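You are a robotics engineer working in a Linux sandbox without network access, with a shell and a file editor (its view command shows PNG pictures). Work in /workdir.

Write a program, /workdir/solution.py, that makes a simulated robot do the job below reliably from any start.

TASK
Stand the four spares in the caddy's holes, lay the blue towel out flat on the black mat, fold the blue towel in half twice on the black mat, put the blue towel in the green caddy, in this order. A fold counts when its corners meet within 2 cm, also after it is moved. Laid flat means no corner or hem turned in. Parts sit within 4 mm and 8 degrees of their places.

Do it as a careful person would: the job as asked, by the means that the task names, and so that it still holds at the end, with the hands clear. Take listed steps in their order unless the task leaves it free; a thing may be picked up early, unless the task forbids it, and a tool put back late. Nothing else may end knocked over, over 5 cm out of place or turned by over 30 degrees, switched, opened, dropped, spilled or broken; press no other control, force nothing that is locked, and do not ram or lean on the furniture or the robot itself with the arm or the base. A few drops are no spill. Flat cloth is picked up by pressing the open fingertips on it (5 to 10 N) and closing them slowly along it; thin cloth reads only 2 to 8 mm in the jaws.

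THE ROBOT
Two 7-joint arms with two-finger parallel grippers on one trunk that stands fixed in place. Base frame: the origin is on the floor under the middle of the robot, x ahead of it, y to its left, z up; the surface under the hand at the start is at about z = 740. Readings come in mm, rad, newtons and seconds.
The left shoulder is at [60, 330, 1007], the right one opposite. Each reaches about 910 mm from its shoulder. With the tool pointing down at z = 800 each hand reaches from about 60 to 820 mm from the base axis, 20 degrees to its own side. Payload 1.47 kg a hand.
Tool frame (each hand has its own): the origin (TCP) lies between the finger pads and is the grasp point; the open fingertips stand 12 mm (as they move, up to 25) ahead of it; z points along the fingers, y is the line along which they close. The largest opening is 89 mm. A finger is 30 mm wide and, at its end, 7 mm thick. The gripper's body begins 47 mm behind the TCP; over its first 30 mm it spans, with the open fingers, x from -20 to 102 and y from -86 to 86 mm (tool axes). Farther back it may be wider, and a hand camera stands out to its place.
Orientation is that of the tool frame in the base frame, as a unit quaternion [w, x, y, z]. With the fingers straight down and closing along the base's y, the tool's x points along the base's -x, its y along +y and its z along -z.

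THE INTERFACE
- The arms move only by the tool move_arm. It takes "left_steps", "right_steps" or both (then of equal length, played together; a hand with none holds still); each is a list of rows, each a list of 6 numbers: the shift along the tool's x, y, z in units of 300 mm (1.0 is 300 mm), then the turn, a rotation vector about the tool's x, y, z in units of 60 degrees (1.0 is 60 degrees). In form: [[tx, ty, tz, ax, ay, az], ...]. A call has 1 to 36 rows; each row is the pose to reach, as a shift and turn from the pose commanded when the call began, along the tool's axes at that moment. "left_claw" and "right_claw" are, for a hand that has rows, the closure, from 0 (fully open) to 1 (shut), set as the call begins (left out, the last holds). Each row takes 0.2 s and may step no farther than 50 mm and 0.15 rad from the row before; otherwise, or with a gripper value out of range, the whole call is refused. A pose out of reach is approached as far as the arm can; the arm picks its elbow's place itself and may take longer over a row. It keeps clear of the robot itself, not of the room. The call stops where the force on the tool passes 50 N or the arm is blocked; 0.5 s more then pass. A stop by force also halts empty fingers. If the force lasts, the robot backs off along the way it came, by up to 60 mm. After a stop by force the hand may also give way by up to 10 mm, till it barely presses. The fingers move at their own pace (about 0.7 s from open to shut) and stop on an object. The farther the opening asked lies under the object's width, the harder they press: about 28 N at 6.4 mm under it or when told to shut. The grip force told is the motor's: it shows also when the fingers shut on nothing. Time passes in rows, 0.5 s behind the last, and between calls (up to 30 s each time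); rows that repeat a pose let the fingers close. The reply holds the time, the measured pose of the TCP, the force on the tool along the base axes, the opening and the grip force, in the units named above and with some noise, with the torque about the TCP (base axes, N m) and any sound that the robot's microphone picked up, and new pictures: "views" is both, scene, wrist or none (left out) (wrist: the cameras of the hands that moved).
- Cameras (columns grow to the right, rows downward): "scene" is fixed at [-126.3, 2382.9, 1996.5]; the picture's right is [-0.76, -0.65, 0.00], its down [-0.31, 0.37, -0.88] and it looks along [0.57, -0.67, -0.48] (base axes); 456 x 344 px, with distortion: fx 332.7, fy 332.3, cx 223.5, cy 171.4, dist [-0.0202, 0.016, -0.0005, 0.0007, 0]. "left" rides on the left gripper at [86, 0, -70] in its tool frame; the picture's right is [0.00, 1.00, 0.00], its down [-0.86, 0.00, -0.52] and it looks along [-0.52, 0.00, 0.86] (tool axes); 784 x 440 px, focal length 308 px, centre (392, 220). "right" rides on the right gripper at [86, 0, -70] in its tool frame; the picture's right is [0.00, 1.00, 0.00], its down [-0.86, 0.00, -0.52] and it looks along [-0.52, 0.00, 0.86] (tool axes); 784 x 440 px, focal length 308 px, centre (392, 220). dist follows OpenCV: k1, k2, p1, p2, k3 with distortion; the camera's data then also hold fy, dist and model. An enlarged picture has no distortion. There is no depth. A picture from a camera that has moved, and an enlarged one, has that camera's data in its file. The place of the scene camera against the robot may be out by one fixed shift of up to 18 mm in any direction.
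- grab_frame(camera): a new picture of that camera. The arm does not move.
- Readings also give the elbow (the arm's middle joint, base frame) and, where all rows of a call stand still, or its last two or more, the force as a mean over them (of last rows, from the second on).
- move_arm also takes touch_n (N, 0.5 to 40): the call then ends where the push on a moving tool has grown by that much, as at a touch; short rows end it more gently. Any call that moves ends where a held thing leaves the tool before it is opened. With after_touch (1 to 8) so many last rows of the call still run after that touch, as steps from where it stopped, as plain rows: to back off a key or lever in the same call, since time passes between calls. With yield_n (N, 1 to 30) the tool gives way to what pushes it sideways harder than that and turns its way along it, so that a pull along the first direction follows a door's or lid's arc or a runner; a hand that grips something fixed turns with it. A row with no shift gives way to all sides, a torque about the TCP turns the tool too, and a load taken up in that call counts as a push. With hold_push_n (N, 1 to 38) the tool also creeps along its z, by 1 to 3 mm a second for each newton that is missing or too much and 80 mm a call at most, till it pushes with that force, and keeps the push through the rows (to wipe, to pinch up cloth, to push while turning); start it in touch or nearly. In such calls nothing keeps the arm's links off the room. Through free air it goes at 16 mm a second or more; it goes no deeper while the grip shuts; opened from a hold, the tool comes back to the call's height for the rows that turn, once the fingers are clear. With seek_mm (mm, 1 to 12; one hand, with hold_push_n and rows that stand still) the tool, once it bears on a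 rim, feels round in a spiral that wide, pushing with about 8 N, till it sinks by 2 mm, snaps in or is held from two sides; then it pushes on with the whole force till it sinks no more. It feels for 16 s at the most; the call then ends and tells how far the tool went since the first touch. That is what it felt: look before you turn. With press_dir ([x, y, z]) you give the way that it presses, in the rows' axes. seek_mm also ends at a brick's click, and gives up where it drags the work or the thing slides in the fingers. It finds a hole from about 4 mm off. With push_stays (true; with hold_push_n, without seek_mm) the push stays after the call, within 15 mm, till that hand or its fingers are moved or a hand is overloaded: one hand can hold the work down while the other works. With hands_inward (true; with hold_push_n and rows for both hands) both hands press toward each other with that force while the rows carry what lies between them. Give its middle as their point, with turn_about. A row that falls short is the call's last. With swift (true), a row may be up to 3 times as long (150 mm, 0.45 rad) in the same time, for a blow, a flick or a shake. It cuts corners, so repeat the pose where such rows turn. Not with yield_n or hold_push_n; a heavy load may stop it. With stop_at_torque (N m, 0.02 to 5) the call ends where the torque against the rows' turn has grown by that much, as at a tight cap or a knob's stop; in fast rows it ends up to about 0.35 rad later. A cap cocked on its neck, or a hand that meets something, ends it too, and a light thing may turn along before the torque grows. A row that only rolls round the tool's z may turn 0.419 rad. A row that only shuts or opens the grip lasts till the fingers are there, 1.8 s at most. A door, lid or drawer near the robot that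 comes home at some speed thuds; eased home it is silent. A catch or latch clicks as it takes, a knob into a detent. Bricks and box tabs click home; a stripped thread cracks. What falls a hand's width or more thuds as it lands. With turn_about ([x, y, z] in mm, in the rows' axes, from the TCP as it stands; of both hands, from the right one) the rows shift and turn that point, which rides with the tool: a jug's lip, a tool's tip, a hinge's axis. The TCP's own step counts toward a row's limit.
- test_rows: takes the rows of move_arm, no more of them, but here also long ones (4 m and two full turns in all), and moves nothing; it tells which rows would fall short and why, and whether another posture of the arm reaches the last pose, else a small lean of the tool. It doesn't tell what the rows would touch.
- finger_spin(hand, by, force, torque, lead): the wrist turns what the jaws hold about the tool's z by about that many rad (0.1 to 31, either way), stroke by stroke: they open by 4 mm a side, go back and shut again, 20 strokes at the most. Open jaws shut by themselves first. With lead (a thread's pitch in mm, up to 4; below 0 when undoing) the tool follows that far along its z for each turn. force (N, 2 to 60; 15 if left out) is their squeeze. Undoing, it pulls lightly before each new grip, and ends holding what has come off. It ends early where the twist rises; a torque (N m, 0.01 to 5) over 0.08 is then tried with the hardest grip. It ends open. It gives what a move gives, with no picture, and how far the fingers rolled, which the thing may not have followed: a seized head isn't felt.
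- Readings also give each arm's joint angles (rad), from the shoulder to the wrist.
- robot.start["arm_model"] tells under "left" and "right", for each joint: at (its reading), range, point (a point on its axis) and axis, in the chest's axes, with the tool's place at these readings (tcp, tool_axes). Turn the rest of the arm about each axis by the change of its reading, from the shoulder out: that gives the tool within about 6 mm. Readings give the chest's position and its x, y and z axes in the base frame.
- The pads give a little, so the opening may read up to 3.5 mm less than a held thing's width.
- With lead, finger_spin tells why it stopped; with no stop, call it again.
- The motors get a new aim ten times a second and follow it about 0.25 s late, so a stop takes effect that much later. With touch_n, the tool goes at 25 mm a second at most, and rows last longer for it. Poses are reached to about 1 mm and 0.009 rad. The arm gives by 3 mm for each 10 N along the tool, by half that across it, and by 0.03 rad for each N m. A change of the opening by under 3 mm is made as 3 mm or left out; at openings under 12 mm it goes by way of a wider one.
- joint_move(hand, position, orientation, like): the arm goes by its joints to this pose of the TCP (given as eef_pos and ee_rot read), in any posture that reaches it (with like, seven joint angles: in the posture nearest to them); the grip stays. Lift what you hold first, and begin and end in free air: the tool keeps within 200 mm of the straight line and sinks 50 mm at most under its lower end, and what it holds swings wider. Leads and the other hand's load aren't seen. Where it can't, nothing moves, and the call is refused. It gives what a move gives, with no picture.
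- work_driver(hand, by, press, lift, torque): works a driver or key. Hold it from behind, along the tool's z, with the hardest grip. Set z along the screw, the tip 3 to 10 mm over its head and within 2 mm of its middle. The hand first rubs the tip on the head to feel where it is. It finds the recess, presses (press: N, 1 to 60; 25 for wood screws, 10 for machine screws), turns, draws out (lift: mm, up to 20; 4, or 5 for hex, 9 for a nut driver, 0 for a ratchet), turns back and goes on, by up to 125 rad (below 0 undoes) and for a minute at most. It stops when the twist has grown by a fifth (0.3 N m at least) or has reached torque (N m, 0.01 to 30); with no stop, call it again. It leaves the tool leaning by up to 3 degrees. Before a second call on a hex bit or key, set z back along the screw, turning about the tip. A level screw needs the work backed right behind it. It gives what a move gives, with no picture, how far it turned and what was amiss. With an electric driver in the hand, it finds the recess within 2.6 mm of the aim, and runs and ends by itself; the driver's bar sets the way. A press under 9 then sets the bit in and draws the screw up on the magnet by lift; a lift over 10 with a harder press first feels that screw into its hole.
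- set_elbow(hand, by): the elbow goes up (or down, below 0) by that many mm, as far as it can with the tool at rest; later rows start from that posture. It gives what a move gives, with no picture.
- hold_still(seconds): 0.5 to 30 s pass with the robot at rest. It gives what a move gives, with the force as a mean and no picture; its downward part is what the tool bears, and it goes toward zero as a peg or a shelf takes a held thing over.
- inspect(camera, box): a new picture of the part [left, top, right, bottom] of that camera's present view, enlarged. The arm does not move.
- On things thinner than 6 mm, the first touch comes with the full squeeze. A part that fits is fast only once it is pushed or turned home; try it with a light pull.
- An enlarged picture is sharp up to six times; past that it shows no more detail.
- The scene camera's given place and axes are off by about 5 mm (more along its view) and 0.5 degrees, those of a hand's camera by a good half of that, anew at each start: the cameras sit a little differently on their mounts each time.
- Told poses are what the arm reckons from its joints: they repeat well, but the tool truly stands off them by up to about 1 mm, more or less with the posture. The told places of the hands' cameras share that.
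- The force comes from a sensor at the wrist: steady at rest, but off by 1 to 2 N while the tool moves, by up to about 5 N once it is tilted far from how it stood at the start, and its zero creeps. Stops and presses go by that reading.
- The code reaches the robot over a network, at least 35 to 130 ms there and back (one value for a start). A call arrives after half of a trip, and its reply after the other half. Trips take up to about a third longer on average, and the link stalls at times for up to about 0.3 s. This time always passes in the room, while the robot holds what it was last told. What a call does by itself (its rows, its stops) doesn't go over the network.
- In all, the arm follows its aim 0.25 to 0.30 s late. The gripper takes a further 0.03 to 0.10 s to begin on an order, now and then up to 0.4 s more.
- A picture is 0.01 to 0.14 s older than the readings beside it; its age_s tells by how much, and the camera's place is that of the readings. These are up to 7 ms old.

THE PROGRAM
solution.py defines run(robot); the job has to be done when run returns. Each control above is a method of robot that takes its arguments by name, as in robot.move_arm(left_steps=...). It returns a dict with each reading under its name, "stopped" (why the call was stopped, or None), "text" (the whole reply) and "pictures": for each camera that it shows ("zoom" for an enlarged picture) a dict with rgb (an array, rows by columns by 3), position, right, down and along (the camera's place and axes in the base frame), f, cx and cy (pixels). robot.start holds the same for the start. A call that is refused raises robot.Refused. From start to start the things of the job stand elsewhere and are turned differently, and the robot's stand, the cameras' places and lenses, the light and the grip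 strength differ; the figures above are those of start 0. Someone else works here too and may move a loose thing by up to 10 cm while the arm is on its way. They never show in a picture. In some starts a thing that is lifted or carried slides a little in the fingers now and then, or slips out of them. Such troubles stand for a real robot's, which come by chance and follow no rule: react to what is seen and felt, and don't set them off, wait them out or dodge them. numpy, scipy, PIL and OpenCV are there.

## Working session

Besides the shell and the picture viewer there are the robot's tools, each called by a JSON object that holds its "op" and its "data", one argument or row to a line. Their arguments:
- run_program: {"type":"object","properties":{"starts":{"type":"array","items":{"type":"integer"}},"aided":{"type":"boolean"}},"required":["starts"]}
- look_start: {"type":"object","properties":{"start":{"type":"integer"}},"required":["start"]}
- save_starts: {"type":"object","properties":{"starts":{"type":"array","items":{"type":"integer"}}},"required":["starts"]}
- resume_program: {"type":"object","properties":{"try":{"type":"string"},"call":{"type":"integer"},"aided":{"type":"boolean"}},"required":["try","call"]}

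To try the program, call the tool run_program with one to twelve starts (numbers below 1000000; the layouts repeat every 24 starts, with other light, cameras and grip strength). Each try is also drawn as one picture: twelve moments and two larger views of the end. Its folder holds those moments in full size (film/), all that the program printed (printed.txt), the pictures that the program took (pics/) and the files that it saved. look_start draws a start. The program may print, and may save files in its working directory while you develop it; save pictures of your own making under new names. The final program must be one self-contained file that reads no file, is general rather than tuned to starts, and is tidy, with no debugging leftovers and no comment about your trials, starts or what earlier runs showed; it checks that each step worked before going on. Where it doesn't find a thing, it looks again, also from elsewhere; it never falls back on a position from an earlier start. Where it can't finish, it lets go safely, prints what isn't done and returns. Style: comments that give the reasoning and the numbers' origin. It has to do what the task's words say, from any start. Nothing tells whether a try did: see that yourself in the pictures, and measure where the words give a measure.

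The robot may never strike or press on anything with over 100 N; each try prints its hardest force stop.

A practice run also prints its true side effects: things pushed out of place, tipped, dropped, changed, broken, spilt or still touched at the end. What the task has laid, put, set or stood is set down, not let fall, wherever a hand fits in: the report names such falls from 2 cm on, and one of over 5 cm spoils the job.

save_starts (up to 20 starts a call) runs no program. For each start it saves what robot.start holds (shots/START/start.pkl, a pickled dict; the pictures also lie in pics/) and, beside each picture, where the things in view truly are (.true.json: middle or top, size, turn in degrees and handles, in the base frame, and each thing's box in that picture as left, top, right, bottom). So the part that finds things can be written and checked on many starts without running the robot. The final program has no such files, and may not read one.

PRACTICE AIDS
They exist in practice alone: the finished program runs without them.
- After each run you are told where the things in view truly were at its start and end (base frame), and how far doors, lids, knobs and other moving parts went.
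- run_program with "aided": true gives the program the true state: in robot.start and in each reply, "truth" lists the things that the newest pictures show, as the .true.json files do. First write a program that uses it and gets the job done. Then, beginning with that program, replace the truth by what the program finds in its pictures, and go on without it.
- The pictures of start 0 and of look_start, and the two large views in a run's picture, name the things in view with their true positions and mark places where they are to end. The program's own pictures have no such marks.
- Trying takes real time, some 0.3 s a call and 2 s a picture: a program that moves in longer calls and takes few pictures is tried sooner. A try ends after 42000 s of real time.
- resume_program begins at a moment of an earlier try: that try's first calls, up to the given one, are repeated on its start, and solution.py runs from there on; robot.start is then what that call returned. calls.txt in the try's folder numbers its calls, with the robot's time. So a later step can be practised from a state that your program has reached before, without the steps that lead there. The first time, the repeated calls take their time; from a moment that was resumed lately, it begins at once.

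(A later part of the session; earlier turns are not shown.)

```bash
cd /workdir && ls -la && ls src && wc -l solution.py && python -c "import ast;ast.parse(open('solution.py').read())"
```

```text
total 172
drwxr-xr-x  14 agent agent   4096 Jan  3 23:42 .
drwxr-xr-x  22 root  root    4096 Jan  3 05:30 ..
drwxr-xr-x   2 agent agent   4096 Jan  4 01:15 __pycache__
drwxr-xr-x   2 agent agent   4096 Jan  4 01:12 dev
drwxr-xr-x   2 agent agent   4096 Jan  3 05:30 pics
drwxr-xr-x 264 agent agent  12288 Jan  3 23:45 runs
drwxr-xr-x  26 agent agent   4096 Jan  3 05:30 shots
-rw-r--r--   1 agent agent 103326 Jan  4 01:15 solution.py
drwxr-xr-x   3 agent agent   4096 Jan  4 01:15 src
drwxr-xr-x   3 agent agent   4096 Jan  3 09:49 src_bak1
drwxr-xr-x   3 agent agent   4096 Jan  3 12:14 src_bak2
drwxr-xr-x   3 agent agent   4096 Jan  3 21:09 src_bak3
drwxr-xr-x   3 agent agent   4096 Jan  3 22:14 src_bak4
drwxr-xr-x   3 agent agent   4096 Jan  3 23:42 src_bak5
drwxr-xr-x   3 agent agent   4096 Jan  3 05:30 start0
-rw-r--r--   1 agent agent    520 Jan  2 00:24 tab.py
_entry.py
_v.py
a_base.py
b_find.py
c_spares.py
d_1see.py
d_2handle.py
d_3spread.py
d_4fold.py
dbg.py
ex.sh
final.sh
mk.sh
none.py
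old
res.sh
states.txt
v.sh
x10.py
x4.py
x5.py
x6.py
x7.py
x8.py
x9.py
2079 solution.py
```

```bash
cd /workdir && sed -n 1,520p solution.py
```

```text
"""Stand four spares in a caddy, then spread a towel, fold it twice and lay it in the caddy.

Lengths are in mm and angles in degrees, in the base frame. All places come from the hand cameras;
the scene camera is too far off to be of use. Only the things' sizes and colours are given here.
"""
from collections import Counter, namedtuple
from itertools import combinations, product

import cv2
import numpy as np
from scipy.ndimage import gaussian_filter1d, map_coordinates, maximum_filter1d
from scipy.optimize import least_squares
from scipy.signal import find_peaks
from scipy.spatial.transform import Rotation

UP = np.array([0., 0., 1.])
HANDS = ('left', 'right')
OTHER = {'left': 'right', 'right': 'left'}
SIDE = {'left': 1, 'right': -1}
SHOULDER = {hand: np.array([60., 330. * SIDE[hand]]) for hand in HANDS}
WIDE = 88.8                              # the full opening, as it reads
CAMERA = np.array([86., 0., -70.])       # a hand camera in its tool's frame
FINGERTIP = (((15, 47.5, 10.1), (15, 50.5, 10.1)),      # an open finger's outline, in the tool's frame:
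             ((15, 52.4, 8), (15, 52.4, -3)),           # its front edge, its back, the end of its pad
             ((-8, 45.4, 11.5), (10, 45.4, 11.5)))
LOOK_DOWN = 31                           # with this lean of the tool its camera looks straight down
ELBOW_LIMIT = -378                       # the wall is at y = -545, and the elbow's housing is bulky
PATIENCE = 6000                          # seconds; one go at the towel takes about 600

TABLE = 740.
MAT = TABLE + 3
CADDY_FLOOR, BLOCK_TOP, CADDY_RIM = MAT + 1, MAT + 29, MAT + 31

# Hue from, hue to, least saturation, after white balance. Glare pales the pot's lid and the
# carton's top, so their limits are low; wood (0.5) differs from the phial (0.75) in saturation.
# Amber is what the phial's orange turns to where it is overexposed.
COLOURS = {'blue': (195, 235, 0.22), 'towel': (195, 235, 0.3), 'green': (100, 165, 0.25), 'yellow': (41, 66, 0.42),
           'orange': (12, 37, 0.66), 'amber': (30, 56, 0.58), 'wood': (20, 42, 0.36)}
GLARE = 215                              # from this value on, a channel may have been clipped before the balancing


class Setback(Exception):
    """A step has not worked out."""


# ---------------------------------------------------------------------------------- geometry

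def unit(vector):
    return np.asarray(vector, float) / np.linalg.norm(vector)


def distance(a, b):
    return float(np.linalg.norm(np.subtract(a, b)))


def wrap(angle, period=360):
    """The equal angle nearest to zero."""
    return (angle + period / 2) % period - period / 2


def toward(heading):
    """The level unit vector with this heading."""
    return np.array([np.cos(np.radians(heading)), np.sin(np.radians(heading)), 0.])


def heading_of(vector):
    return float(np.degrees(np.arctan2(vector[1], vector[0])))


def angle_from(first, second):
    """The turn about the vertical from one vector to another; also for rows of vectors."""
    return np.degrees(np.arctan2(np.cross(first, second)[..., 2], (first * second).sum(-1)))


def at_height(point, z):
    return np.array([point[0], point[1], z], float)


def turn(axis, angle):
    return Rotation.from_rotvec(np.radians(angle) * np.asarray(axis, float)).as_matrix()


def turn_between(first, second):
    """The rotation vector (rad) from one orientation to another, in the first one's axes."""
    return Rotation.from_matrix(first.T @ second).as_rotvec()


def tool(heading=0., lean=0., roll=0.):
    """The orientation with the fingers leaning from straight down toward the heading.

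    At roll 0 the camera is on the upper, far side and the jaws close across the heading.
    """
    return turn(UP, heading) @ turn([0, -1, 0], lean) @ np.diag([1., -1., -1.]) @ turn(UP, roll)


def bearing(hand, point):
    """The heading from a hand's shoulder to a point. Leaning this way is easiest on the wrist."""
    return heading_of(np.asarray(point[:2]) - SHOULDER[hand])


def outstretched(hand, point, lean, roll=0.):
    return np.array(point, float), tool(bearing(hand, point), lean, roll)


def raised(pose, by):
    return pose[0] + by * UP, pose[1]


def looking(eye, axes=tool(0, LOOK_DOWN)):
    """The tool's pose that puts its camera at the eye."""
    return np.asarray(eye, float) - axes @ CAMERA, axes


def finger_length(opening):
    """How far the fingertips stand ahead of the TCP: 12 mm when open, 24 when shut.

    The fingers swing on links of 55 mm whose pivots lie 8.9 mm off the middle.
    """
    return np.sqrt(55 ** 2 - (opening / 2 - 8.9) ** 2) - 30.04


def meeting_point(lines):
    """The point nearest to all (origin, direction) lines, and its greatest distance from them."""
    across = [np.eye(3) - np.outer(way, way) for _, way in lines]
    point = np.linalg.solve(sum(across), sum(a @ origin for a, (origin, _) in zip(across, lines)))
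    return point, max(np.linalg.norm(np.cross(point - origin, way)) for origin, way in lines)


def circle(radius, count=32, phase=0.):
    angles = np.radians(phase + np.arange(count) * 360 / count)
    return radius * np.c_[np.cos(angles), np.sin(angles)]


# ---------------------------------------------------------------------------------- pictures

def sample(image, pixels):
    """Interpolated values of a one-channel image; a pixel's middle lies at +0.5."""
    return map_coordinates(image, [pixels[..., 1] - .5, pixels[..., 0] - .5], order=1, mode='nearest')


def patches(mask, least=1):
    """The outer contours of a mask's patches, largest first, in pixel coordinates."""
    contours = cv2.findContours(mask.astype(np.uint8), cv2.RETR_EXTERNAL, cv2.CHAIN_APPROX_NONE)[0]
    contours = sorted(contours, key=cv2.contourArea, reverse=True)
    return [c[:, 0] + .5 for c in contours if cv2.contourArea(c) >= least]


def opened(mask, size=3):
    return cv2.morphologyEx(mask.astype(np.uint8), cv2.MORPH_OPEN, np.ones((size, size)))


def area_of(polygon):
    return cv2.contourArea(np.float32(polygon[:, :2]))


class Box(namedtuple('Box', 'centre heading length width')):
    """A level rectangle; its length lies along the heading."""

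    @classmethod
    def around(cls, points, near=0.):
        """The smallest one that holds the points, with the heading nearest to `near`."""
        centre, sides, angle = cv2.minAreaRect(np.float32(np.asarray(points)[:, :2]))
        heading = near + wrap(angle - near, 90)
        if round((heading - angle) / 90) % 2:
            sides = sides[::-1]
        return cls(at_height(centre, MAT), heading, *sides)

    def point(self, ahead=0., left=0., z=MAT):
        return at_height(self.centre + ahead * toward(self.heading) + left * toward(self.heading + 90), z)

    def local(self, points):
        """Ahead and to the left of the middle."""
        return (np.asarray(points)[..., :2] - self.centre[:2]) @ turn(UP, self.heading)[:2, :2]

    def holds(self, points, margin=0.):
        return (np.abs(self.local(points)) <= np.array([self.length, self.width]) / 2 + margin).all(-1)


def around(point, size):
    return Box(at_height(point, MAT), 0., size, size)


class View:
    """A hand camera's picture, corrected for the camera's seat and its colour cast."""

    def __init__(self, picture, shift=np.zeros(3), gains=1.):
        self.axes = np.array([picture[key] for key in ('right', 'down', 'along')], float).T
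        self.eye = np.array(picture['position'], float) + self.axes @ shift
        self.focal = picture['f']
        self.middle = np.array([picture['cx'], picture['cy']], float)
        self.rgb = np.float32(picture['rgb'] * gains)
        smooth = cv2.GaussianBlur(self.rgb, (0, 0), 0.7)
        self.grey = smooth.mean(2)
        self.hue, self.saturation, self.value = cv2.split(cv2.cvtColor(smooth, cv2.COLOR_RGB2HSV))

    def blank(self, points):
        """Takes the colour out of the convex thing with these corners."""
        cv2.fillConvexPoly(self.saturation, cv2.convexHull(np.int32(self.pixels(points))), 0)

    def pixels(self, points):
        local = (np.asarray(points, float) - self.eye) @ self.axes
        return self.middle + self.focal * local[..., :2] / np.maximum(local[..., 2:], 1)

    def rays(self, pixels):
        flat = (np.asarray(pixels, float) - self.middle) / self.focal
        rays = np.concatenate([flat, np.ones_like(flat[..., :1])], -1) @ self.axes.T
        return rays / np.linalg.norm(rays, axis=-1, keepdims=True)

    def on_level(self, pixels, z):
        rays = self.rays(pixels)
        return self.eye + rays * (z - self.eye[2]) / np.minimum(rays[..., 2:], -0.01)

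    def mask(self, colour):
        first, last, least = COLOURS[colour]
        return (self.hue > first) & (self.hue < last) & (self.saturation > least) & (self.value > 25)

    def inside(self, pixels, margin=2):
        return ((pixels > margin) & (pixels < np.array(self.grey.shape[::-1]) - margin)).all(-1)


# ---------------------------------------------------------------------------------- the robot

class Arm:
    """One arm's kinematics, to foresee where its elbow will go."""

    def __init__(self, model, chest):
        self.zero = np.array(model['at'])
        self.limits = np.array(model['range']).T
        self.pivots = np.array(model['point']) + chest
        self.hinges = np.array([unit(axis) for axis in model['axis']])
        self.tcp = np.array(model['tcp']) + chest
        self.tool_axes = Rotation.from_matrix(np.array(model['tool_axes']).T).as_matrix()

    def forward(self, joints):
        """The tool's pose, and each joint's pivot and axis."""
        turns = Rotation.from_rotvec(self.hinges * (joints - self.zero)[:, None]).as_matrix()
        axes, shift, pivots, hinges = np.eye(3), np.zeros(3), [], []
        for pivot, hinge, joint in zip(self.pivots, self.hinges, turns):
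            pivots.append(axes @ pivot + shift)
            hinges.append(axes @ hinge)
            axes, shift = axes @ joint, shift + axes @ (pivot - joint @ pivot)
        return axes @ self.tcp + shift, axes @ self.tool_axes, np.array(pivots), np.array(hinges)

    def reach(self, joints, pose, elbow_y=None, locked=()):
        """The joints that give the pose with the least change, as rows do, and the elbow's y.

        With elbow_y the one joint to spare is used to bring the elbow there.
        """
        for _ in range(40):
            point, axes, pivots, hinges = self.forward(joints)
            error = np.r_[pose[0] - point, 200 * axes @ turn_between(axes, pose[1])]    # 200 mm a radian
            slopes = np.vstack([np.cross(hinges, point - pivots).T, 200 * hinges.T])
            slopes[:, list(locked)] = 0
            if elbow_y is not None:
                error = np.r_[error, 0.2 * (elbow_y - pivots[3, 1])]
                slopes = np.vstack([slopes, 0.2 * np.cross(hinges, pivots[3] - pivots)[:, 1] * (np.arange(7) < 3)])
            if np.linalg.norm(error) < 0.3:
                break
            change = slopes.T @ np.linalg.solve(slopes @ slopes.T + 100 * np.eye(len(error)), error)
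            joints = np.clip(joints + change * 0.3 / max(np.abs(change).max(), 0.3), *self.limits)
        return joints, pivots[3, 1]

    def neutral(self, pose):
        """The joints that give the pose with the elbow on top and the forearm least twisted."""
        joints = np.array([0., 0., 0., 2., 0., 0.5, 0.])
        for locked in ((2, 4), (2,)):
            joints = self.reach(joints, pose, locked=locked)[0]
        return joints

    def middle_line(self, pose):
        """Points along the arm from the elbow to the fingers."""
        pivots = self.forward(self.neutral(pose))[2]
        return np.linspace(pivots[[3, 4, 6]], [*pivots[[4, 6]], pose[0]], 8).reshape(-1, 3)

    def outmost_elbow(self, joints, path):
        outmost = np.inf
        for pose in path:
            joints, elbow_y = self.reach(joints, pose)
            outmost = min(outmost, elbow_y)
        return outmost


class Rig:
    """The robot, moved by poses in the base frame."""

    def __init__(self, robot):
        self.robot = robot
        self.reply = robot.start
        self.arms = {hand: Arm(robot.start['arm_model'][hand], np.array(robot.start['chest position'])) for hand in HANDS}
        self.shift = {hand: np.zeros(3) for hand in HANDS}
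        self.gains = {hand: np.ones(3) for hand in HANDS}
        self.stopped = None

    def position(self, hand):
        return np.array(self.reply[hand + '_eef_pos'], float)

    def axes(self, hand):
        w, x, y, z = self.reply[hand + '_ee_rot']
        return Rotation.from_quat([x, y, z, w]).as_matrix()

    def pose(self, hand):
        return self.position(hand), self.axes(hand)

    def joints(self, hand):
        return np.array(self.reply[hand + '_joint angles'])

    def reaches(self, hand, pose):
        """Whether the arm gets there with its elbow still bent and its wrist short of the stop at 3.05 rad."""
        arm = self.arms[hand]
        joints = arm.neutral(pose)
        return distance(arm.forward(joints)[0], pose[0]) < 2 and joints[3] > 0.7 and abs(joints[6]) < 2.75

    def room_between(self, poses):
        """The least distance between the arms' middle lines with the hands in these poses."""
        left, right = (self.arms[hand].middle_line(poses[hand]) for hand in HANDS)
        return np.linalg.norm(left[:, None] - right, axis=2).min()

    def time_used(self):
        """The part of the time allowed for the job that has gone by."""
        return self.reply['clock'] / PATIENCE

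    def opening(self, hand):
        return self.reply[hand + '_opening']

    def call(self, control, **arguments):
        try:
            self.reply = getattr(self.robot, control)(**arguments)
        except self.robot.Refused as refusal:
            raise Setback(f'{control} was refused: {refusal}')
        self.stopped = self.reply['stopped']

    def view(self, hand, box=None):
        """A camera's picture, or the part of it in a box, enlarged."""
        reply = self.robot.inspect(camera=hand, box=box) if box else self.robot.grab_frame(camera=hand)
        view = View(reply['pictures']['zoom' if box else hand], self.shift[hand], self.gains[hand])
        opening = self.opening(hand)
        for side in (1, -1):                          # the pads take on the colour of what is near them
            pad = [(x, side * (opening / 2 + y), z) for x in (-16, 16) for y in (-0.5, 8) for z in (-30, finger_length(opening))]
            view.blank(self.position(hand) + pad @ self.axes(hand).T)
        return view

    def play(self, paths, jaws=None, **options):
        """Plays one pose a row, 36 rows a call, until a call is stopped."""
        for first in range(0, len(next(iter(paths.values()))), 36):
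            arguments = dict(options)
            for hand, path in paths.items():
                origin, axes = self.pose(hand)
                arguments[hand + '_steps'] = [
                    np.r_[axes.T @ (point - origin) / 300, np.degrees(turn_between(axes, goal)) / 60].tolist()
                    for point, goal in path[first:first + 36]]
                opening = jaws.get(hand) if isinstance(jaws, dict) else jaws
                if opening is not None:
                    arguments[hand + '_claw'] = float(np.clip(1 - opening / WIDE, 0, 1))
            self.call('move_arm', **arguments)
            if self.stopped:
                break

    def move(self, routes, jaws=None, step=35., rest=0, **options):
        """Moves hands through (point, axes) poses together, `step` mm a row; None keeps a value.

        Without a touch guard or a push, a stop or a pose that is not reached is a setback.
        """
        routes = {hand: route if isinstance(route, list) else [route] for hand, route in routes.items()}
        paths = {hand: [self.pose(hand)] for hand in routes}
        for leg in range(max(map(len, routes.values()))):
            legs = {}
            for hand, route in routes.items():
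                origin, axes = paths[hand][-1]
                point, goal = route[min(leg, len(route) - 1)]
                legs[hand] = (origin, axes, np.zeros(3) if point is None else point - origin,
                              np.zeros(3) if goal is None else turn_between(axes, goal))
            rows = int(max(max(np.linalg.norm(shift) / step, np.linalg.norm(spin) / 0.13)
                           for _, _, shift, spin in legs.values())) + 1
            for hand, (origin, axes, shift, spin) in legs.items():
                paths[hand] += [(origin + shift * part, axes @ Rotation.from_rotvec(spin * part).as_matrix())
                                for part in np.arange(1, rows + 1) / rows]
        if 'right' in paths:
            self.keep_elbow_in(paths['right'])
        self.play({hand: path[1:] + path[-1:] * rest for hand, path in paths.items()}, jaws, **options)
        if not options:
            if self.stopped:
                raise Setback(f'a move was stopped ({self.stopped})')
            for hand, path in paths.items():
                if distance(self.position(hand), path[-1][0]) > 25:
                    raise Setback(f'the {hand} hand did not reach {path[-1][0].round()}')

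    def keep_elbow_in(self, path):
        """Swings the right elbow inward first if the path would take it to the wall."""
        arm, joints = self.arms['right'], self.joints('right')
        pose = arm.forward(joints)[:2]
        now = self.reply['right_elbow'][1]
        if arm.outmost_elbow(joints, path) > min(ELBOW_LIMIT, now - 3):
            return
        postures = [joints]
        for inward in range(30, 211, 30):       # in small steps, as the tool strays between postures
            postures.append(arm.reach(postures[-1], pose, now + inward)[0])
            if arm.outmost_elbow(postures[-1], path) > ELBOW_LIMIT + 15:
                for posture in postures[1:]:
                    self.posture('right', path[0], posture)
                return
        raise Setback('the right elbow would meet the wall')

    def grip(self, hands, opening, **options):
        """Opens or shuts the jaws in place; such a row lasts till the fingers are there."""
        hands = [hands] if isinstance(hands, str) else hands
        self.play({hand: [self.pose(hand)] for hand in hands}, opening, **options)

    def rise(self, hands, by, jaws=None):
        hands = [hands] if isinstance(hands, str) else hands
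        self.move({hand: (self.position(hand) + by * UP, None) for hand in hands}, jaws)

    def posture(self, hand, pose, like=None):
        """Goes to a pose by the joints.

        Rows let the elbow drift, and may turn the forearm over where the wrist gets straight.
        Not for poses with the wrist bent up: to those joint_move swings the elbow far out.
        """
        like = self.arms[hand].neutral(pose) if like is None else like
        x, y, z, w = Rotation.from_matrix(pose[1]).as_quat().tolist()
        try:
            self.call('joint_move', hand=hand, position=pose[0].tolist(), orientation=[w, x, y, z], like=like.tolist())
        except Setback:
            if distance(pose[0], self.position(hand)) < 3:
                raise
            self.move({hand: pose})
        if self.stopped:
            raise Setback(f'the {hand} arm was stopped ({self.stopped})')

    def calibrate(self, hand, views):
        """Finds how a camera sits from where it sees the tips of the open fingers.

        The fingers are dark and ride with the camera, so they stay dark in the brightest of
        several pictures. What is left, a turn of about 0.3 degrees, is 0.5 mm at working range.
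        """
        image = np.log(np.max([view.grey for view in views], 0) + 20)
        lean = np.radians(LOOK_DOWN)
        to_camera = np.array([[0, 1, 0], [-np.cos(lean), 0, -np.sin(lean)], [-np.sin(lean), 0, np.cos(lean)]])
        shifts = np.stack(np.meshgrid(*[np.arange(-32, 32, 0.5)] * 2), -1).reshape(-1, 1, 2)
        lines = []
        for side in (1, -1):
            score = 0
            for ends in FINGERTIP:
                local = (np.linspace(*ends, 8) * [1, side, 1] - CAMERA) @ to_camera.T
                pixels = views[0].middle + views[0].focal * local[:, :2] / local[:, 2:]
                outward = side * unit(pixels[-1] - pixels[0])[::-1] * [1.5, -1.5]
                score = score + (sample(image, pixels + shifts + outward)
                                 - sample(image, pixels + shifts - outward)).mean(1).clip(0) ** 0.5
            tip = to_camera @ (np.mean(FINGERTIP[0], 0) * [1, side, 1] - CAMERA)
            seen = tip[:2] / tip[2] + shifts[score.argmax(), 0] / views[0].focal
            lines.append((tip, unit([*seen, 1])))
        shift, miss = meeting_point(lines)
        if miss < 1.5 and np.abs(shift).max() < 14:
            self.shift[hand] = shift


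# ---------------------------------------------------------------------------------- finding things

# rings: (radius, height) of the coloured part of the body. plain: from where to where it is white or steel.
# hole: its width in the caddy's block. grip: how far above its foot a spare is taken, near its top so
# that the fingers clear the block.
Spare = namedtuple('Spare', 'name colour width height rings plain hole grip')
TUBE = Spare('tube spanner', None, 22, 70, ((11, 0), (11, 70)), (0, 70), 23.3, 60)
POT = Spare('grease pot', 'blue', 41, 54, ((20, 14), (21.5, 54)), (0, 14), 41.3, 48)
CARTON = Spare('plug carton', 'yellow', 24, 75, ((17, 0), (17, 75)), (0, 0), 25.5, 63)
PHIAL = Spare('oil phial', 'orange', 32, 84, ((16, 0), (16, 61), (11, 67)), (30, 57), 33.4, 59)
# The narrow gaps between the holes suit this order best.
SPARES = (TUBE, POT, CARTON, PHIAL)

# foot: the middle of the bottom face. heading: of a side if it stands, of its top if it lies.
# misfit: how far (mm) the outline seen is from the one expected.
Place = namedtuple('Place', 'foot heading lying misfit')
Caddy = namedtuple('Caddy', 'box block holes')   # the box heads toward the block's end
Bench = namedtuple('Bench', 'mat edge')          # edge: the x of the table's near edge


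def find_mat(view):
    """The mat is the large patch darker than the table (0.6 times as bright) and without colour."""
    grid = np.stack(np.meshgrid(np.arange(400., 1000, 2), np.arange(-500., 400, 2), [MAT]), -1)[:, :, 0]
    pixels = view.pixels(grid)
    grey, saturation = sample(view.grey, pixels), sample(view.saturation, pixels)
    plain = view.inside(pixels) & (saturation < 0.2)
    ahead = plain & (pixels[..., 1] < 250)         # the fingers begin below this row
    limit = cv2.threshold(grey[ahead].clip(0, 255).astype(np.uint8), 0, 255, cv2.THRESH_OTSU)[0]
    level = np.median(grey[ahead & (grey < limit)])
    found = patches(opened(plain & (grey < 1.28 * level) & (grey > 0.72 * level), 15), 150 ** 2)
    if found:
        mat = Box.around((found[0] - .5) * 2 + grid[0, 0, :2])
        if area_of(found[0]) * 4 > 0.7 * mat.length * mat.width:
            return mat


def find_edge(view, mat):
    """The table's near edge is the change of colour before the mat that runs along the mat's whole width."""
    points = np.array([[mat.point(-mat.length / 2 - before, left, TABLE) for left in np.arange(-0.5, 0.5, 0.01) * mat.width]
                       for before in range(10, 80)])
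    colours = np.array([sample(np.log(view.rgb[..., channel] + 10), view.pixels(points)) for channel in range(3)])
    change = np.median(gaussian_filter1d(colours, 1.5, axis=1, order=1), 2)
    return points[np.linalg.norm(change, axis=0).argmax(), :, 0].mean()


def white_balance(view, area):
    """The gains that make an area grey on the whole."""
    grid = [area.point(ahead * area.length, left * area.width)
            for ahead in np.linspace(-0.2, 0.4, 20) for left in np.linspace(-0.4, 0.4, 30)]
    pixels = view.pixels(grid)
    columns, rows = pixels[view.inside(pixels)].astype(int).T
    colour = np.median(view.rgb[rows, columns], 0)
    return colour.mean() / colour


def find_caddy(view):
    """The green tray, and the wooden block across one end of it."""
    green = opened(view.mask('green'), 2)
    found = patches(cv2.dilate(green, np.ones((3, 3))), 2000)
    if not found or not view.inside(found[0]).all():
        return None
    box = Box.around(view.on_level(found[0], CADDY_RIM))
    if box.width > box.length:
        box = Box.around(view.on_level(found[0], CADDY_RIM), box.heading + 90)
    rows, columns = np.nonzero(opened(view.mask('wood') & (view.saturation < COLOURS['orange'][2])))
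```

```bash
cd /workdir && sed -n 520,1060p solution.py
```

```text
    rows, columns = np.nonzero(opened(view.mask('wood') & (view.saturation < COLOURS['orange'][2])))
    wood = view.on_level(np.c_[columns, rows] + .5, BLOCK_TOP)
    wood = wood[box.holds(wood)]
    if len(wood) < 200:
        return None
    if np.median(box.local(wood)[:, 0]) < 0:
        box = box._replace(heading=wrap(box.heading + 180))
    # The block takes up the last 60 mm of the tray.
    return Caddy(box, Box(box.point(box.length / 2 - 32), box.heading, 60, box.width), {})


def compartment_of(caddy):
    """The caddy's floor, from its near wall to its block."""
    return Box(caddy.box.point(-27), caddy.box.heading, caddy.box.length - 64, caddy.box.width - 8)


def outline_of(spare, width, heading, count=32):
    """Points along the outline of a spare's cross-section, or of its hole."""
    ring = circle(width / 2, count)
    if spare is CARTON:
        ring = (ring * (width / 2) / np.abs(ring).max(1, keepdims=True)) @ turn(UP, -heading)[:2, :2]
    return np.c_[ring, np.zeros(count)]


def contrast(view, image, centres, outer, inner):
    """How much higher the image is on the outer outline than on the inner, all the way round.

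    It is the mean of the two weakest of eight sectors, so a mere arc of an edge does not count.
    """
    step = sample(image, view.pixels(centres[:, None] + outer)) - sample(image, view.pixels(centres[:, None] + inner))
    return np.sort(step.reshape(len(centres), 8, -1).mean(2), 1)[:, :2].mean(1)


def best_spot(score, box, z, step=1.5):
    """Where in the box the score is highest: first on a grid, then to a fifth of a millimetre."""
    def grid(reach_ahead, reach_left, step):
        ahead, left = np.meshgrid(np.arange(-reach_ahead, reach_ahead, step), np.arange(-reach_left, reach_left, step))
        return np.c_[ahead.ravel(), left.ravel(), 0 * left.ravel()] @ turn(UP, -box.heading)

    spots = box.point(z=z) + grid(box.length / 2, box.width / 2, step)
    spots = spots[score(spots).argmax()] + grid(3, 3, 0.2)
    scores = score(spots)
    return spots[scores >= scores.max() - 0.1 * abs(scores.max())].mean(0), scores.max()


def find_hole(view, caddy, spare):
    """The middle of the spare's hole: the spot with wood all round an outline of its size."""
    wood = np.log(view.rgb[..., 0] + 10)          # the block's top is redder and lighter than any hole
    outer, inner = (outline_of(spare, spare.hole + more, caddy.box.heading) for more in (3, -3))
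    hole, score = best_spot(lambda spots: contrast(view, wood, spots, outer, inner), caddy.block, BLOCK_TOP)
    return hole if score > 0.25 else None


def middle_of(spare, place):
    return place.foot + spare.height / 2 * (toward(place.heading) if place.lying else UP)


def fit_standing(view, spare, pixels):
    """The place where the standing spare's outline matches that of these pixels best.

    Convex outlines are compared by how far they reach in each of 24 directions.
    """
    ways = circle(1, 24)
    section = circle(1, 4, 45) if spare is CARTON else circle(1, 24)
    body = np.vstack([np.c_[radius * section, np.full(len(section), z)] for radius, z in spare.rings])
    reach = (pixels @ ways.T).max(0) + 0.5
    rough = view.on_level((pixels.min(0) + pixels.max(0)) / 2, MAT + 25)
    scale = (view.eye[2] - MAT - 25) / view.focal

    def misfit(values):
        return scale * ((view.pixels(at_height(values, MAT) + body @ turn(UP, -values[2])) @ ways.T).max(0) - reach)

    fit = min((least_squares(misfit, [*rough[:2], heading], loss='soft_l1', max_nfev=25) for heading in (0, 45)),
              key=lambda fit: fit.cost)
    return Place(at_height(fit.x, MAT), fit.x[2], False, float(np.sqrt(np.mean(fit.fun ** 2))))


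def find_lying(view, spare, area):
    """A lying spare is a bar lighter than what is round it, with its colour and its plain part in their order."""
    reach = np.arange(-50, 51, 2.)
    grid = np.array([[area.point(ahead, left, MAT + spare.width / 2) for left in np.arange(-50, area.width + 51, 2) - area.width / 2]
                     for ahead in np.arange(-50, area.length + 51, 2) - area.length / 2])
    pixels = view.pixels(grid)
    light = sample(np.log(view.value + 10) - 2.5 * view.saturation.clip(0, 0.3) * (spare is TUBE), pixels)
    if spare is TUBE:                                 # no colour but the caddy's may be near, as the carton can glare white
        colour = np.float32(opened((view.saturation > 0.35) & ~view.mask('green'), 2))
        colour = cv2.dilate(sample(colour, pixels), np.ones((7, 7)))
    else:
        colour = sample(np.float32(view.mask(spare.colour)), pixels)
    length, best = spare.rings[-1][1], (-np.inf,)
    for heading in range(0, 180 if spare in (TUBE, CARTON) else 360, 4):
        along, across = (np.stack(np.meshgrid(reach, reach, indexing='ij'), -1) @ turn(UP, heading)[:2, :2]).transpose(2, 0, 1)
        outside = np.maximum(np.abs(along) - length / 2, np.abs(across) - spare.width / 2)
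        bar, rim = outside < 0, np.abs(outside - 3) < 3
        order = np.where((spare.plain[0] < along + length / 2) & (along + length / 2 < spare.plain[1]), -1, 1)
        score = (cv2.filter2D(light, -1, bar / bar.sum() - rim / rim.sum())
                 + cv2.filter2D(colour, -1, order * bar / bar.sum()))
        if spare is TUBE:                             # it has two ends, unlike a strip of table beside the mat
            for way in (1, -1):
                beyond = rim & (np.abs(across) < spare.width / 2) & (way * along > 0)
                score = np.minimum(score, 2 * cv2.filter2D(light, -1, bar / bar.sum() - beyond / beyond.sum()))
        score = score[25:-25, 25:-25]
        spot = np.unravel_index(score.argmax(), score.shape)
        best = max(best, (score[spot], heading + area.heading, spot))
    score, heading, spot = best
    if score > (0.33 if spare is TUBE else 0.6):      # the bare bench scores up to 0.27; a colour adds up to 1
        return Place(grid[25:, 25:][spot] - length / 2 * toward(heading), heading, True, 0.)


def find_tube(view, area):
    """A standing tube shows as a bright ring round a dark bore."""
    light = np.log(view.grey + 10)
    ring, bore, beside = (outline_of(TUBE, width, 0, 16) for width in (20, 13, 27))

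    def score(spots):
        return np.minimum(contrast(view, light, spots, ring, bore), contrast(view, light, spots, ring, beside) + 0.3)

    top, strength = best_spot(score, area, MAT + TUBE.height, 2)
    return Place(at_height(top, MAT), 0., False, 0.) if strength > 0.35 else None


def best_patch(view, spare, area, mask):
    """The place within the area where a patch of the mask looks most like the spare standing, or None."""
    # Glare bleaches parts of a top, and the label parts the phial's colour in two; both lie within 18 mm of colour.
    mask, scale = opened(mask, 2), (view.eye[2] - MAT - 30) / view.focal
    near = cv2.dilate(mask, cv2.getStructuringElement(cv2.MORPH_ELLIPSE, (int(36 / scale) | 1,) * 2))
    if spare is not PHIAL:
        mask |= opened(near & (view.value > GLARE) & (view.saturation < 0.45), 5)
    count, labels = cv2.connectedComponents(near if spare is PHIAL else cv2.dilate(mask, np.ones((5, 5))))
    places = []
    for label in range(1, count):
        rows, columns = np.nonzero(mask & (labels == label))
        pixels = np.c_[columns, rows] + .5
        if 150 < len(pixels) * scale ** 2 < 9000 and area.holds(view.on_level(pixels.mean(0), MAT + 30)):
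            places.append(fit_standing(view, spare, pixels))
    return min(places, key=lambda place: place.misfit, default=None)


def find_standing(view, spare, area):
    """Where a spare stands within the area, or None."""
    if spare is TUBE:
        return find_tube(view, area)
    place = best_patch(view, spare, area, view.mask(spare.colour))
    if spare is PHIAL:
        # The carton can look amber too, so where there is orange, only the amber next to it counts.
        fuller = best_patch(view, spare, around(place.foot, 60) if place else area,
                            view.mask('orange') | view.mask('amber') & (view.value > GLARE))
        if fuller and (place is None or fuller.misfit < place.misfit):
            return fuller
    return place


def find_below(view, spare, area):
    """A spare's place from straight above, where only a standing one fits its outline to within 2 mm."""
    place = find_standing(view, spare, area)
    lies = place.misfit > 2 if place else spare is TUBE
    return find_lying(view, spare, area) if lies else place


# ---------------------------------------------------------------------------------- the bench

# From 430 mm up a camera takes in 600 by 1100 mm; its fingers hide only what is nearer than x = 540.
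LOOKOUT = {hand: np.array([600., 200. * SIDE[hand], MAT + 430]) for hand in HANDS}
# Other viewpoints, as offsets from the first.
ELSEWHERE = np.array([[0, 0, 0], [70, 0, -40], [-40, 90, -20], [50, 170, -50], [40, -110, -30]], float)


def park(rig, hand):
    """Draws a hand back toward its shoulder, out of the other's way."""
    rig.move({hand: (np.array([450., 330. * SIDE[hand] - 60 * (hand == 'right') * SIDE[hand], 1120.]), tool(0, LOOK_DOWN))})


def look_from(rig, hand, eye, axes=tool(0, LOOK_DOWN), jaws=None):
    rig.move({hand: looking(eye, axes)}, jaws, rest=1)
    return rig.view(hand)


def search(rig, finder, what):
    """Applies a finder to the right camera's view of the bench, from one place after another."""
    for offset in ELSEWHERE:
        found = finder(look_from(rig, 'right', LOOKOUT['right'] + offset, jaws=WIDE))
        if found is not None:
            return found
    raise Setback(f'{what} is not to be seen')


def set_up(rig):
    """Brings both cameras over the bench, calibrates them and returns the bench."""
    for hand in HANDS:
        rig.posture(hand, looking(LOOKOUT[hand]))
    views = {hand: rig.view(hand) for hand in HANDS}
    for hand in HANDS:
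        rig.calibrate(hand, [View(rig.robot.start['pictures'][hand]), views[hand]])
    park(rig, 'left')
    # The bench as a whole is grey enough to find the mat by; the mat then gives the exact balance.
    rig.gains['right'] = white_balance(views['right'], around(LOOKOUT['right'] + [90, 150, 0], 400))
    mat = search(rig, find_mat, 'the mat')
    rig.gains = {hand: white_balance(views[hand], mat) for hand in HANDS}
    return Bench(mat, find_edge(rig.view('right'), mat))


# ---------------------------------------------------------------------------------- the spares

LEAN = 25                     # with this lean the arm reaches the block, and the camera sees the hole
CLEAR = MAT + 135             # at this height of the TCP the fingers pass over every standing spare
ROOM = 14                     # the jaws open this much wider than a spare to go down round it
# Where a hole is felt for, from where it was seen. The steps are a little under the 1.4 mm of play in it.
PROBES = ((0, 0), (-1.2, 0.5), (1.2, 0.5), (0, 1.2), (-1.2, -0.7), (1.2, -0.7), (-2.4, 0), (2.4, 0), (0, -1.2), (0, 0))


def clearance(point, axes, opening, others):
    """The least gap between the gripper and other spares, given as {spare: place}."""
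    # A finger is 8 mm thick at its tip and its links stand out more and more toward the body.
    shell = [(x, side * (opening / 2 + out), z) for side in (1, -1) for x in (-15, 0, 15)
             for z, out in ((20, 0), (20, 8), (0, 9), (-12, 14), (-25, 24), (-40, 40))]
    shell += [(x, y, z) for x in (-20, 20, 60, 102) for y in range(-60, 61, 30) for z in (-47, -77)]
    shell = point + np.array(shell) @ axes.T
    gap = 50.
    for spare, place in others.items():
        way = toward(place.heading) if place.lying else UP
        along = (shell - place.foot) @ way
        beside = np.linalg.norm(shell - place.foot - along[:, None] * way, axis=1) - spare.rings[-1][0] - 3 * (spare is PHIAL)
        gap = min(gap, np.maximum(beside, np.maximum(along - spare.height, -along)).min())
    return gap


def grasp_of(spare, place, heading):
    """The spare is held by the ends of the pads, 14 mm ahead of the TCP."""
    axes = tool(heading, LEAN)
    return place.foot + spare.grip * UP - 14 * axes[:, 2], axes


def best_heading(rig, spare, place, others):
    """The heading that leaves the fingers most room, else the easiest, and that room."""
    easy = bearing('right', place.foot) / 2
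    if spare is CARTON:
        headings = [wrap(place.heading, 90) + quarter for quarter in (-90, 0, 90)]
    else:
        headings = range(-40, 81, 10)
    rooms = {heading: clearance(*grasp_of(spare, place, heading), spare.width + ROOM, others)
             for heading in headings
             if -50 <= heading <= 85 and rig.reaches('right', grasp_of(spare, place, heading))}
    if not rooms:
        return easy, -50.
    heading = max(rooms, key=lambda heading: min(rooms[heading], 12) - 0.05 * abs(heading - easy))
    return heading, rooms[heading]


def look_down_on(rig, spare, place, others):
    """A spare's place from close above it; it may have been moved or have fallen over."""
    for _ in range(3):
        middle = at_height(middle_of(spare, place), CLEAR + 100)
        axes, area = tool(best_heading(rig, spare, place, others)[0], LEAN), around(middle, 110)
        place = find_below(look_from(rig, 'right', middle, axes, spare.width + ROOM), spare, area)
        if place is None or place.lying:              # glare is worst from straight above
            aslant = find_standing(look_from(rig, 'right', middle - [50, 0, 0], axes), spare, area)
            place = aslant if aslant and aslant.misfit < 1.2 else place
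        if place is None:
            raise Setback(f'the {spare.name} is no longer where it was')
        if distance(middle_of(spare, place)[:2], middle[:2]) < 8:
            break
    return place


def holds(rig, spare):
    return -1.8 < rig.opening('right') - spare.width < 3


def check_held(rig, spare):
    if not holds(rig, spare):
        raise Setback(f'the {spare.name} is not in the jaws')


def go_round(rig, spare, pose):
    """Lowers the open fingers on either side of a spare, gently, in case it has been moved."""
    rig.move({'right': pose}, step=5, touch_n=4)
    if rig.stopped:
        raise Setback(f'a finger met something beside the {spare.name}')


def close_on(rig, spare, point):
    """Closes the jaws; returns where the given point of the spare then is in the tool's frame."""
    # 3 mm under the width holds firmly and spares the carton.
    rig.grip('right', spare.width - 3)
    check_held(rig, spare)
    held = rig.axes('right').T @ (point - rig.position('right'))
    return held * [1, 0, 1]                        # the jaws have centred it


def pick(rig, spare, place, others):
    """Grips a standing spare; returns where its foot is in the tool's frame."""
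    point, axes = grasp_of(spare, place, best_heading(rig, spare, place, others)[0])
    rig.move({'right': (at_height(point, CLEAR), axes)})
    go_round(rig, spare, (point, axes))
    view = rig.view('right')
    seen = find_standing(view, spare, around(place.foot, 30))
    if seen is None or distance(seen.foot, place.foot) > 6:
        raise Setback(f'the {spare.name} is not between the fingers')
    return close_on(rig, spare, place.foot)


def lower_to_touch(rig, depth, step=4):
    rig.move({'right': (rig.position('right') - depth * UP, None)}, step=step, touch_n=3)


def insert(rig, spare, held, caddy):
    """Carries the held spare to its hole and lets it down to the caddy's floor; returns the hole."""
    # The carton has to be square to its hole. The tube's is next to the wall, which the wrist
    # keeps off by leaning toward it.
    axes = tool(caddy.box.heading - 20 * (spare is TUBE), LEAN)

    def over(point, z):
        return at_height(point, z) - axes @ held, axes

    def foot():
        return rig.position('right') + rig.axes('right') @ held

    high = MAT + PHIAL.height + 10
    front = -55 * toward(caddy.box.heading)
    hole = caddy.holes[spare]
    rig.rise('right', high - foot()[2])
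    rig.move({'right': [over(hole + front, high), over(hole + front, BLOCK_TOP + 25)]}, rest=2)
    check_held(rig, spare)
    hole = find_hole(rig.view('right'), Caddy(caddy.box, around(hole, 24), None), spare)
    if hole is None:
        raise Setback(f'the hole for the {spare.name} is no longer where it was')
    rig.move({'right': [over(hole, BLOCK_TOP + 25), over(hole, BLOCK_TOP + 12)]}, rest=1)
    # The arm misses a pose by up to 1 mm and half a degree, and the hole is only 0.7 mm wider a side.
    # Rubbed round on the rim, a tall spare tilts in the jaws; so it is lifted between probes.
    for offset in PROBES:
        rig.move({'right': [(rig.position('right') + at_height(point, BLOCK_TOP + 3) - foot(), None)
                            for point in (foot(), hole[:2] + offset)]}, rest=1)
        lower_to_touch(rig, 10, 1.5)
        check_held(rig, spare)
        if not rig.stopped:
            lower_to_touch(rig, foot()[2] - CADDY_FLOOR + 1.5)
            break
    if rig.stopped and foot()[2] > CADDY_FLOOR + 6:
        check_held(rig, spare)
        rig.play({'right': [rig.pose('right')] * 4}, hold_push_n=6, seek_mm=4,
                 press_dir=(rig.axes('right').T @ -UP).tolist())
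    check_held(rig, spare)
    # It may have slid in the jaws, so half of the hole's depth is taken as being in.
    if foot()[2] > BLOCK_TOP - 14:
        raise Setback(f'the {spare.name} did not go into its hole')
    return hole


def let_go(rig, spare, room=5):
    """Opens just enough to be free, as the gaps beside a seated spare are 14 mm, and draws off."""
    rig.grip('right', spare.width + room)
    rig.move({'right': (at_height(rig.position('right'), CLEAR + 5), None)}, step=25)


def put_back(rig, spare, pose):
    """Stands the held spare where it was taken from, so that it can be gripped afresh."""
    high = pose[0][2] + PHIAL.height + 10
    rig.move({'right': [(at_height(rig.position('right'), high), None), (at_height(pose[0], high), pose[1]),
                        raised(pose, 20)]})
    lower_to_touch(rig, 30)
    let_go(rig, spare, ROOM)


def seat(rig, spare, place, others, caddy):
    held = pick(rig, spare, place, others)
    taken = rig.pose('right')
    try:
        hole = insert(rig, spare, held, caddy)
    except Setback:
        if holds(rig, spare):
            put_back(rig, spare, taken)
        raise
    let_go(rig, spare)
    # From straight above only its top shows, and that has to lie over the hole.
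    view = look_from(rig, 'right', at_height(hole, CLEAR + 108), tool(caddy.box.heading - 20 * (spare is TUBE), LEAN))
    seen = find_standing(view, spare, around(hole, 36))
    if seen is None or distance(seen.foot[:2], hole[:2]) > 7 + seen.misfit:       # glare on the block blurs its outline
        raise Setback(f'the {spare.name} does not stand in its hole')


WAIST = 35                    # this far from its foot, any of the spares is near its balance


def grip_lying(rig, spare, waist, axes, opening):
    """Grips a lying spare with the fingertips 3 mm over the mat; returns the pose."""
    pose = at_height(waist, MAT + 3 + 15 * abs(axes[2, 0])) - finger_length(spare.width) * axes[:, 2], axes
    rig.move({'right': [raised(pose, 110), raised(pose, 45)]}, opening)
    go_round(rig, spare, pose)
    close_on(rig, spare, waist)
    return pose


def line_up(rig, spare, place, spot):
    """Lays a fallen spare on the spot, along the arm's bearing; returns its new place."""
    waist = place.foot + WAIST * toward(place.heading)
    easy = bearing('right', waist)
    axes = reach_down(rig, 'right', waist, easy + wrap(place.heading - easy, 180))
    if axes is None:
        raise Setback(f'the {spare.name} lies out of reach')
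    # Where the reach keeps the jaws askew to it, they open wider and turn it as they close.
    askew = wrap(place.heading - heading_of(axes[:, 0]))
    slant = np.radians(min(abs(wrap(askew, 180)), 50))
    point = grip_lying(rig, spare, waist, axes, spare.width / np.cos(slant) + 30 * np.tan(slant) + ROOM)[0]
    swing = turn(UP, bearing('right', spot) - heading_of(axes[:, 0]))
    goal = at_height(spot, waist[2]) + swing @ (point - waist), swing @ axes
    rig.move({'right': [raised((point, axes), 50), raised(goal, 50), raised(goal, 8)]})
    lower_to_touch(rig, 9)
    check_held(rig, spare)
    let_go(rig, spare, ROOM)
    heading = bearing('right', spot) + 180 * (abs(askew) > 90)
    return Place(at_height(spot, waist[2]) - WAIST * toward(heading), heading, True, 0.)


def stand_up(rig, spare, place):
    """Stands up a spare that lies along the arm's bearing, by a quarter turn of the wrist."""
    waist = place.foot + WAIST * toward(place.heading)
    easy = bearing('right', waist)
    # Leaning back by more than this, the camera would come too near the mat.
    first, last = (-20, 70) if abs(wrap(place.heading - easy)) < 90 else (60, -30)
    rest = outstretched('right', at_height(waist, CLEAR + 20), 10)
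    rig.posture('right', rest)
    point, axes = grip_lying(rig, spare, waist, tool(easy, first), spare.width + ROOM)
    upright = tool(easy, last)
    goal = at_height(waist, MAT) - upright @ axes.T @ (place.foot - point), upright
    rig.move({'right': [raised((point, axes), 45), raised(goal, 35), raised(goal, 12)]})
    lower_to_touch(rig, 25)
    check_held(rig, spare)
    let_go(rig, spare, ROOM)
    rig.move({'right': rest})


def raise_fallen(rig, spare, place, others, mat, feet):
    """Stands a fallen spare up on the near part of the mat, where the hand can lean both ways."""
    # The ends of the tube and the carton look alike, but the foot stays near to where it was.
    middle = middle_of(spare, place)
    if spare in (TUBE, CARTON) and (middle - feet.get(spare, place.foot)) @ toward(place.heading) < 0:
        place = place._replace(foot=2 * middle - place.foot, heading=place.heading + 180)
    spot = max((mat.point(-120, left) for left in (-70, -115, -25)),
               key=lambda spot: min([150] + [distance(spot, middle_of(*other)) for other in others.items()]))
    place = line_up(rig, spare, place, spot)
    feet[spare] = place.foot
    stand_up(rig, spare, place)


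def survey_holes(rig):
    """Finds the caddy with the holes that are empty, and the spares that seem to stand in its block."""
    caddy = search(rig, find_caddy, 'the caddy')
    view = look_from(rig, 'right', caddy.block.point(-40, 10, CLEAR + 125))
    holes = {spare: find_hole(view, caddy, spare) for spare in SPARES}
    seated = [spare for spare in SPARES if find_standing(view, spare, caddy.block)]
    return caddy._replace(holes={spare: hole for spare, hole in holes.items() if hole is not None}), seated


def survey_spares(rig, mat, caddy, wanted):
    """Roughly where the wanted spares are. They may have been moved 100 mm, or have fallen on the way."""
    floor = compartment_of(caddy)
    areas = (Box(mat.point(20), mat.heading, mat.length + 20, mat.width + 160),
             floor._replace(centre=floor.point(-8), length=floor.length - 36))
    places = {}

    def finder(view):
        for area, spare in product(areas, wanted):
            place = places.get(spare) or find_standing(view, spare, area) or spare is TUBE and find_lying(view, spare, area)
            if place:
                places[spare] = place
        return places if len(places) == len(wanted) else None

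    try:
        return search(rig, finder, 'a spare')
    except Setback:
        return places


def free_right_hand(rig):
    """Sets down what the right hand holds and rises clear of the spares."""
    if rig.reply['right_grip_force'] > 5 and rig.opening('right') > TUBE.width - 2:
        lower_to_touch(rig, max(rig.position('right')[2] - MAT - 25, 1))
    rig.grip('right', min(rig.opening('right') + 8, WIDE))
    rig.move({'right': (at_height(rig.position('right'), max(CLEAR + 40, rig.position('right')[2])), None)})


def stand_spares(rig, mat):
    """Seats one spare after another; returns the names of those that it could not."""
    wanted, caddy = list(SPARES), None
    feet, fallen, setbacks = {}, set(), Counter()
    for _ in range(6 * len(SPARES)):
        spare = None
        try:
            if caddy is None:
                caddy, seated = survey_holes(rig)
            places = survey_spares(rig, mat, caddy, wanted)
            # One that has slipped from the jaws may have dropped into its hole.
            wanted = [spare for spare in wanted if spare not in seated or spare in places and spare in caddy.holes]
            if not wanted:
                break
            others = {spare: {s: p for s, p in places.items() if s is not spare} for spare in places}
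            ready = [spare for spare in wanted if spare in places and spare in caddy.holes]
            if not ready:
                raise Setback('no spare with an empty hole is to be seen')
            # Take the first in order round which the fingers have 4 mm, else the one with most room.
            # The fallen need much room and so come last; one that keeps failing gives way to the others.
            spare = max(ready, key=lambda s: min(best_heading(rig, s, places[s], others[s])[1], 4)
                        - 100 * (s in fallen) - 20 * (setbacks[s] // 2))
            place = look_down_on(rig, spare, places[spare], others[spare])
            if not place.lying:
                feet[spare] = place.foot
                seat(rig, spare, place, others[spare], caddy)
                wanted.remove(spare)
            elif fallen | {spare} >= set(ready) or spare in fallen:
                raise_fallen(rig, spare, place, others[spare], mat, feet)
                fallen.discard(spare)
            else:
                fallen.add(spare)
        except Setback as setback:
            print(f'Trying again: {setback}.')
            caddy = None
            setbacks[spare] += 1
            free_right_hand(rig)
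        if not wanted:
            break
    return [spare.name for spare in wanted]


# ---------------------------------------------------------------------------------- seeing the towel

LENGTH, WIDTH = 350., 250.
DIAGONAL = np.hypot(LENGTH, WIDTH)
CLOTH = MAT + 2.5                        # the top of one layer on the mat


class Corner(namedtuple('Corner', 'index tip point angle')):
    """A bend of an outline: its index and tip there, and the point where its two sides would meet."""

    @property
    def gap(self):
        return distance(self.tip, self.point)

    @property
    def square(self):
        """Whether it looks like one of the towel's own corners, if perhaps a curled one."""
        return abs(self.angle - 90) < 24 and self.gap < 14
```

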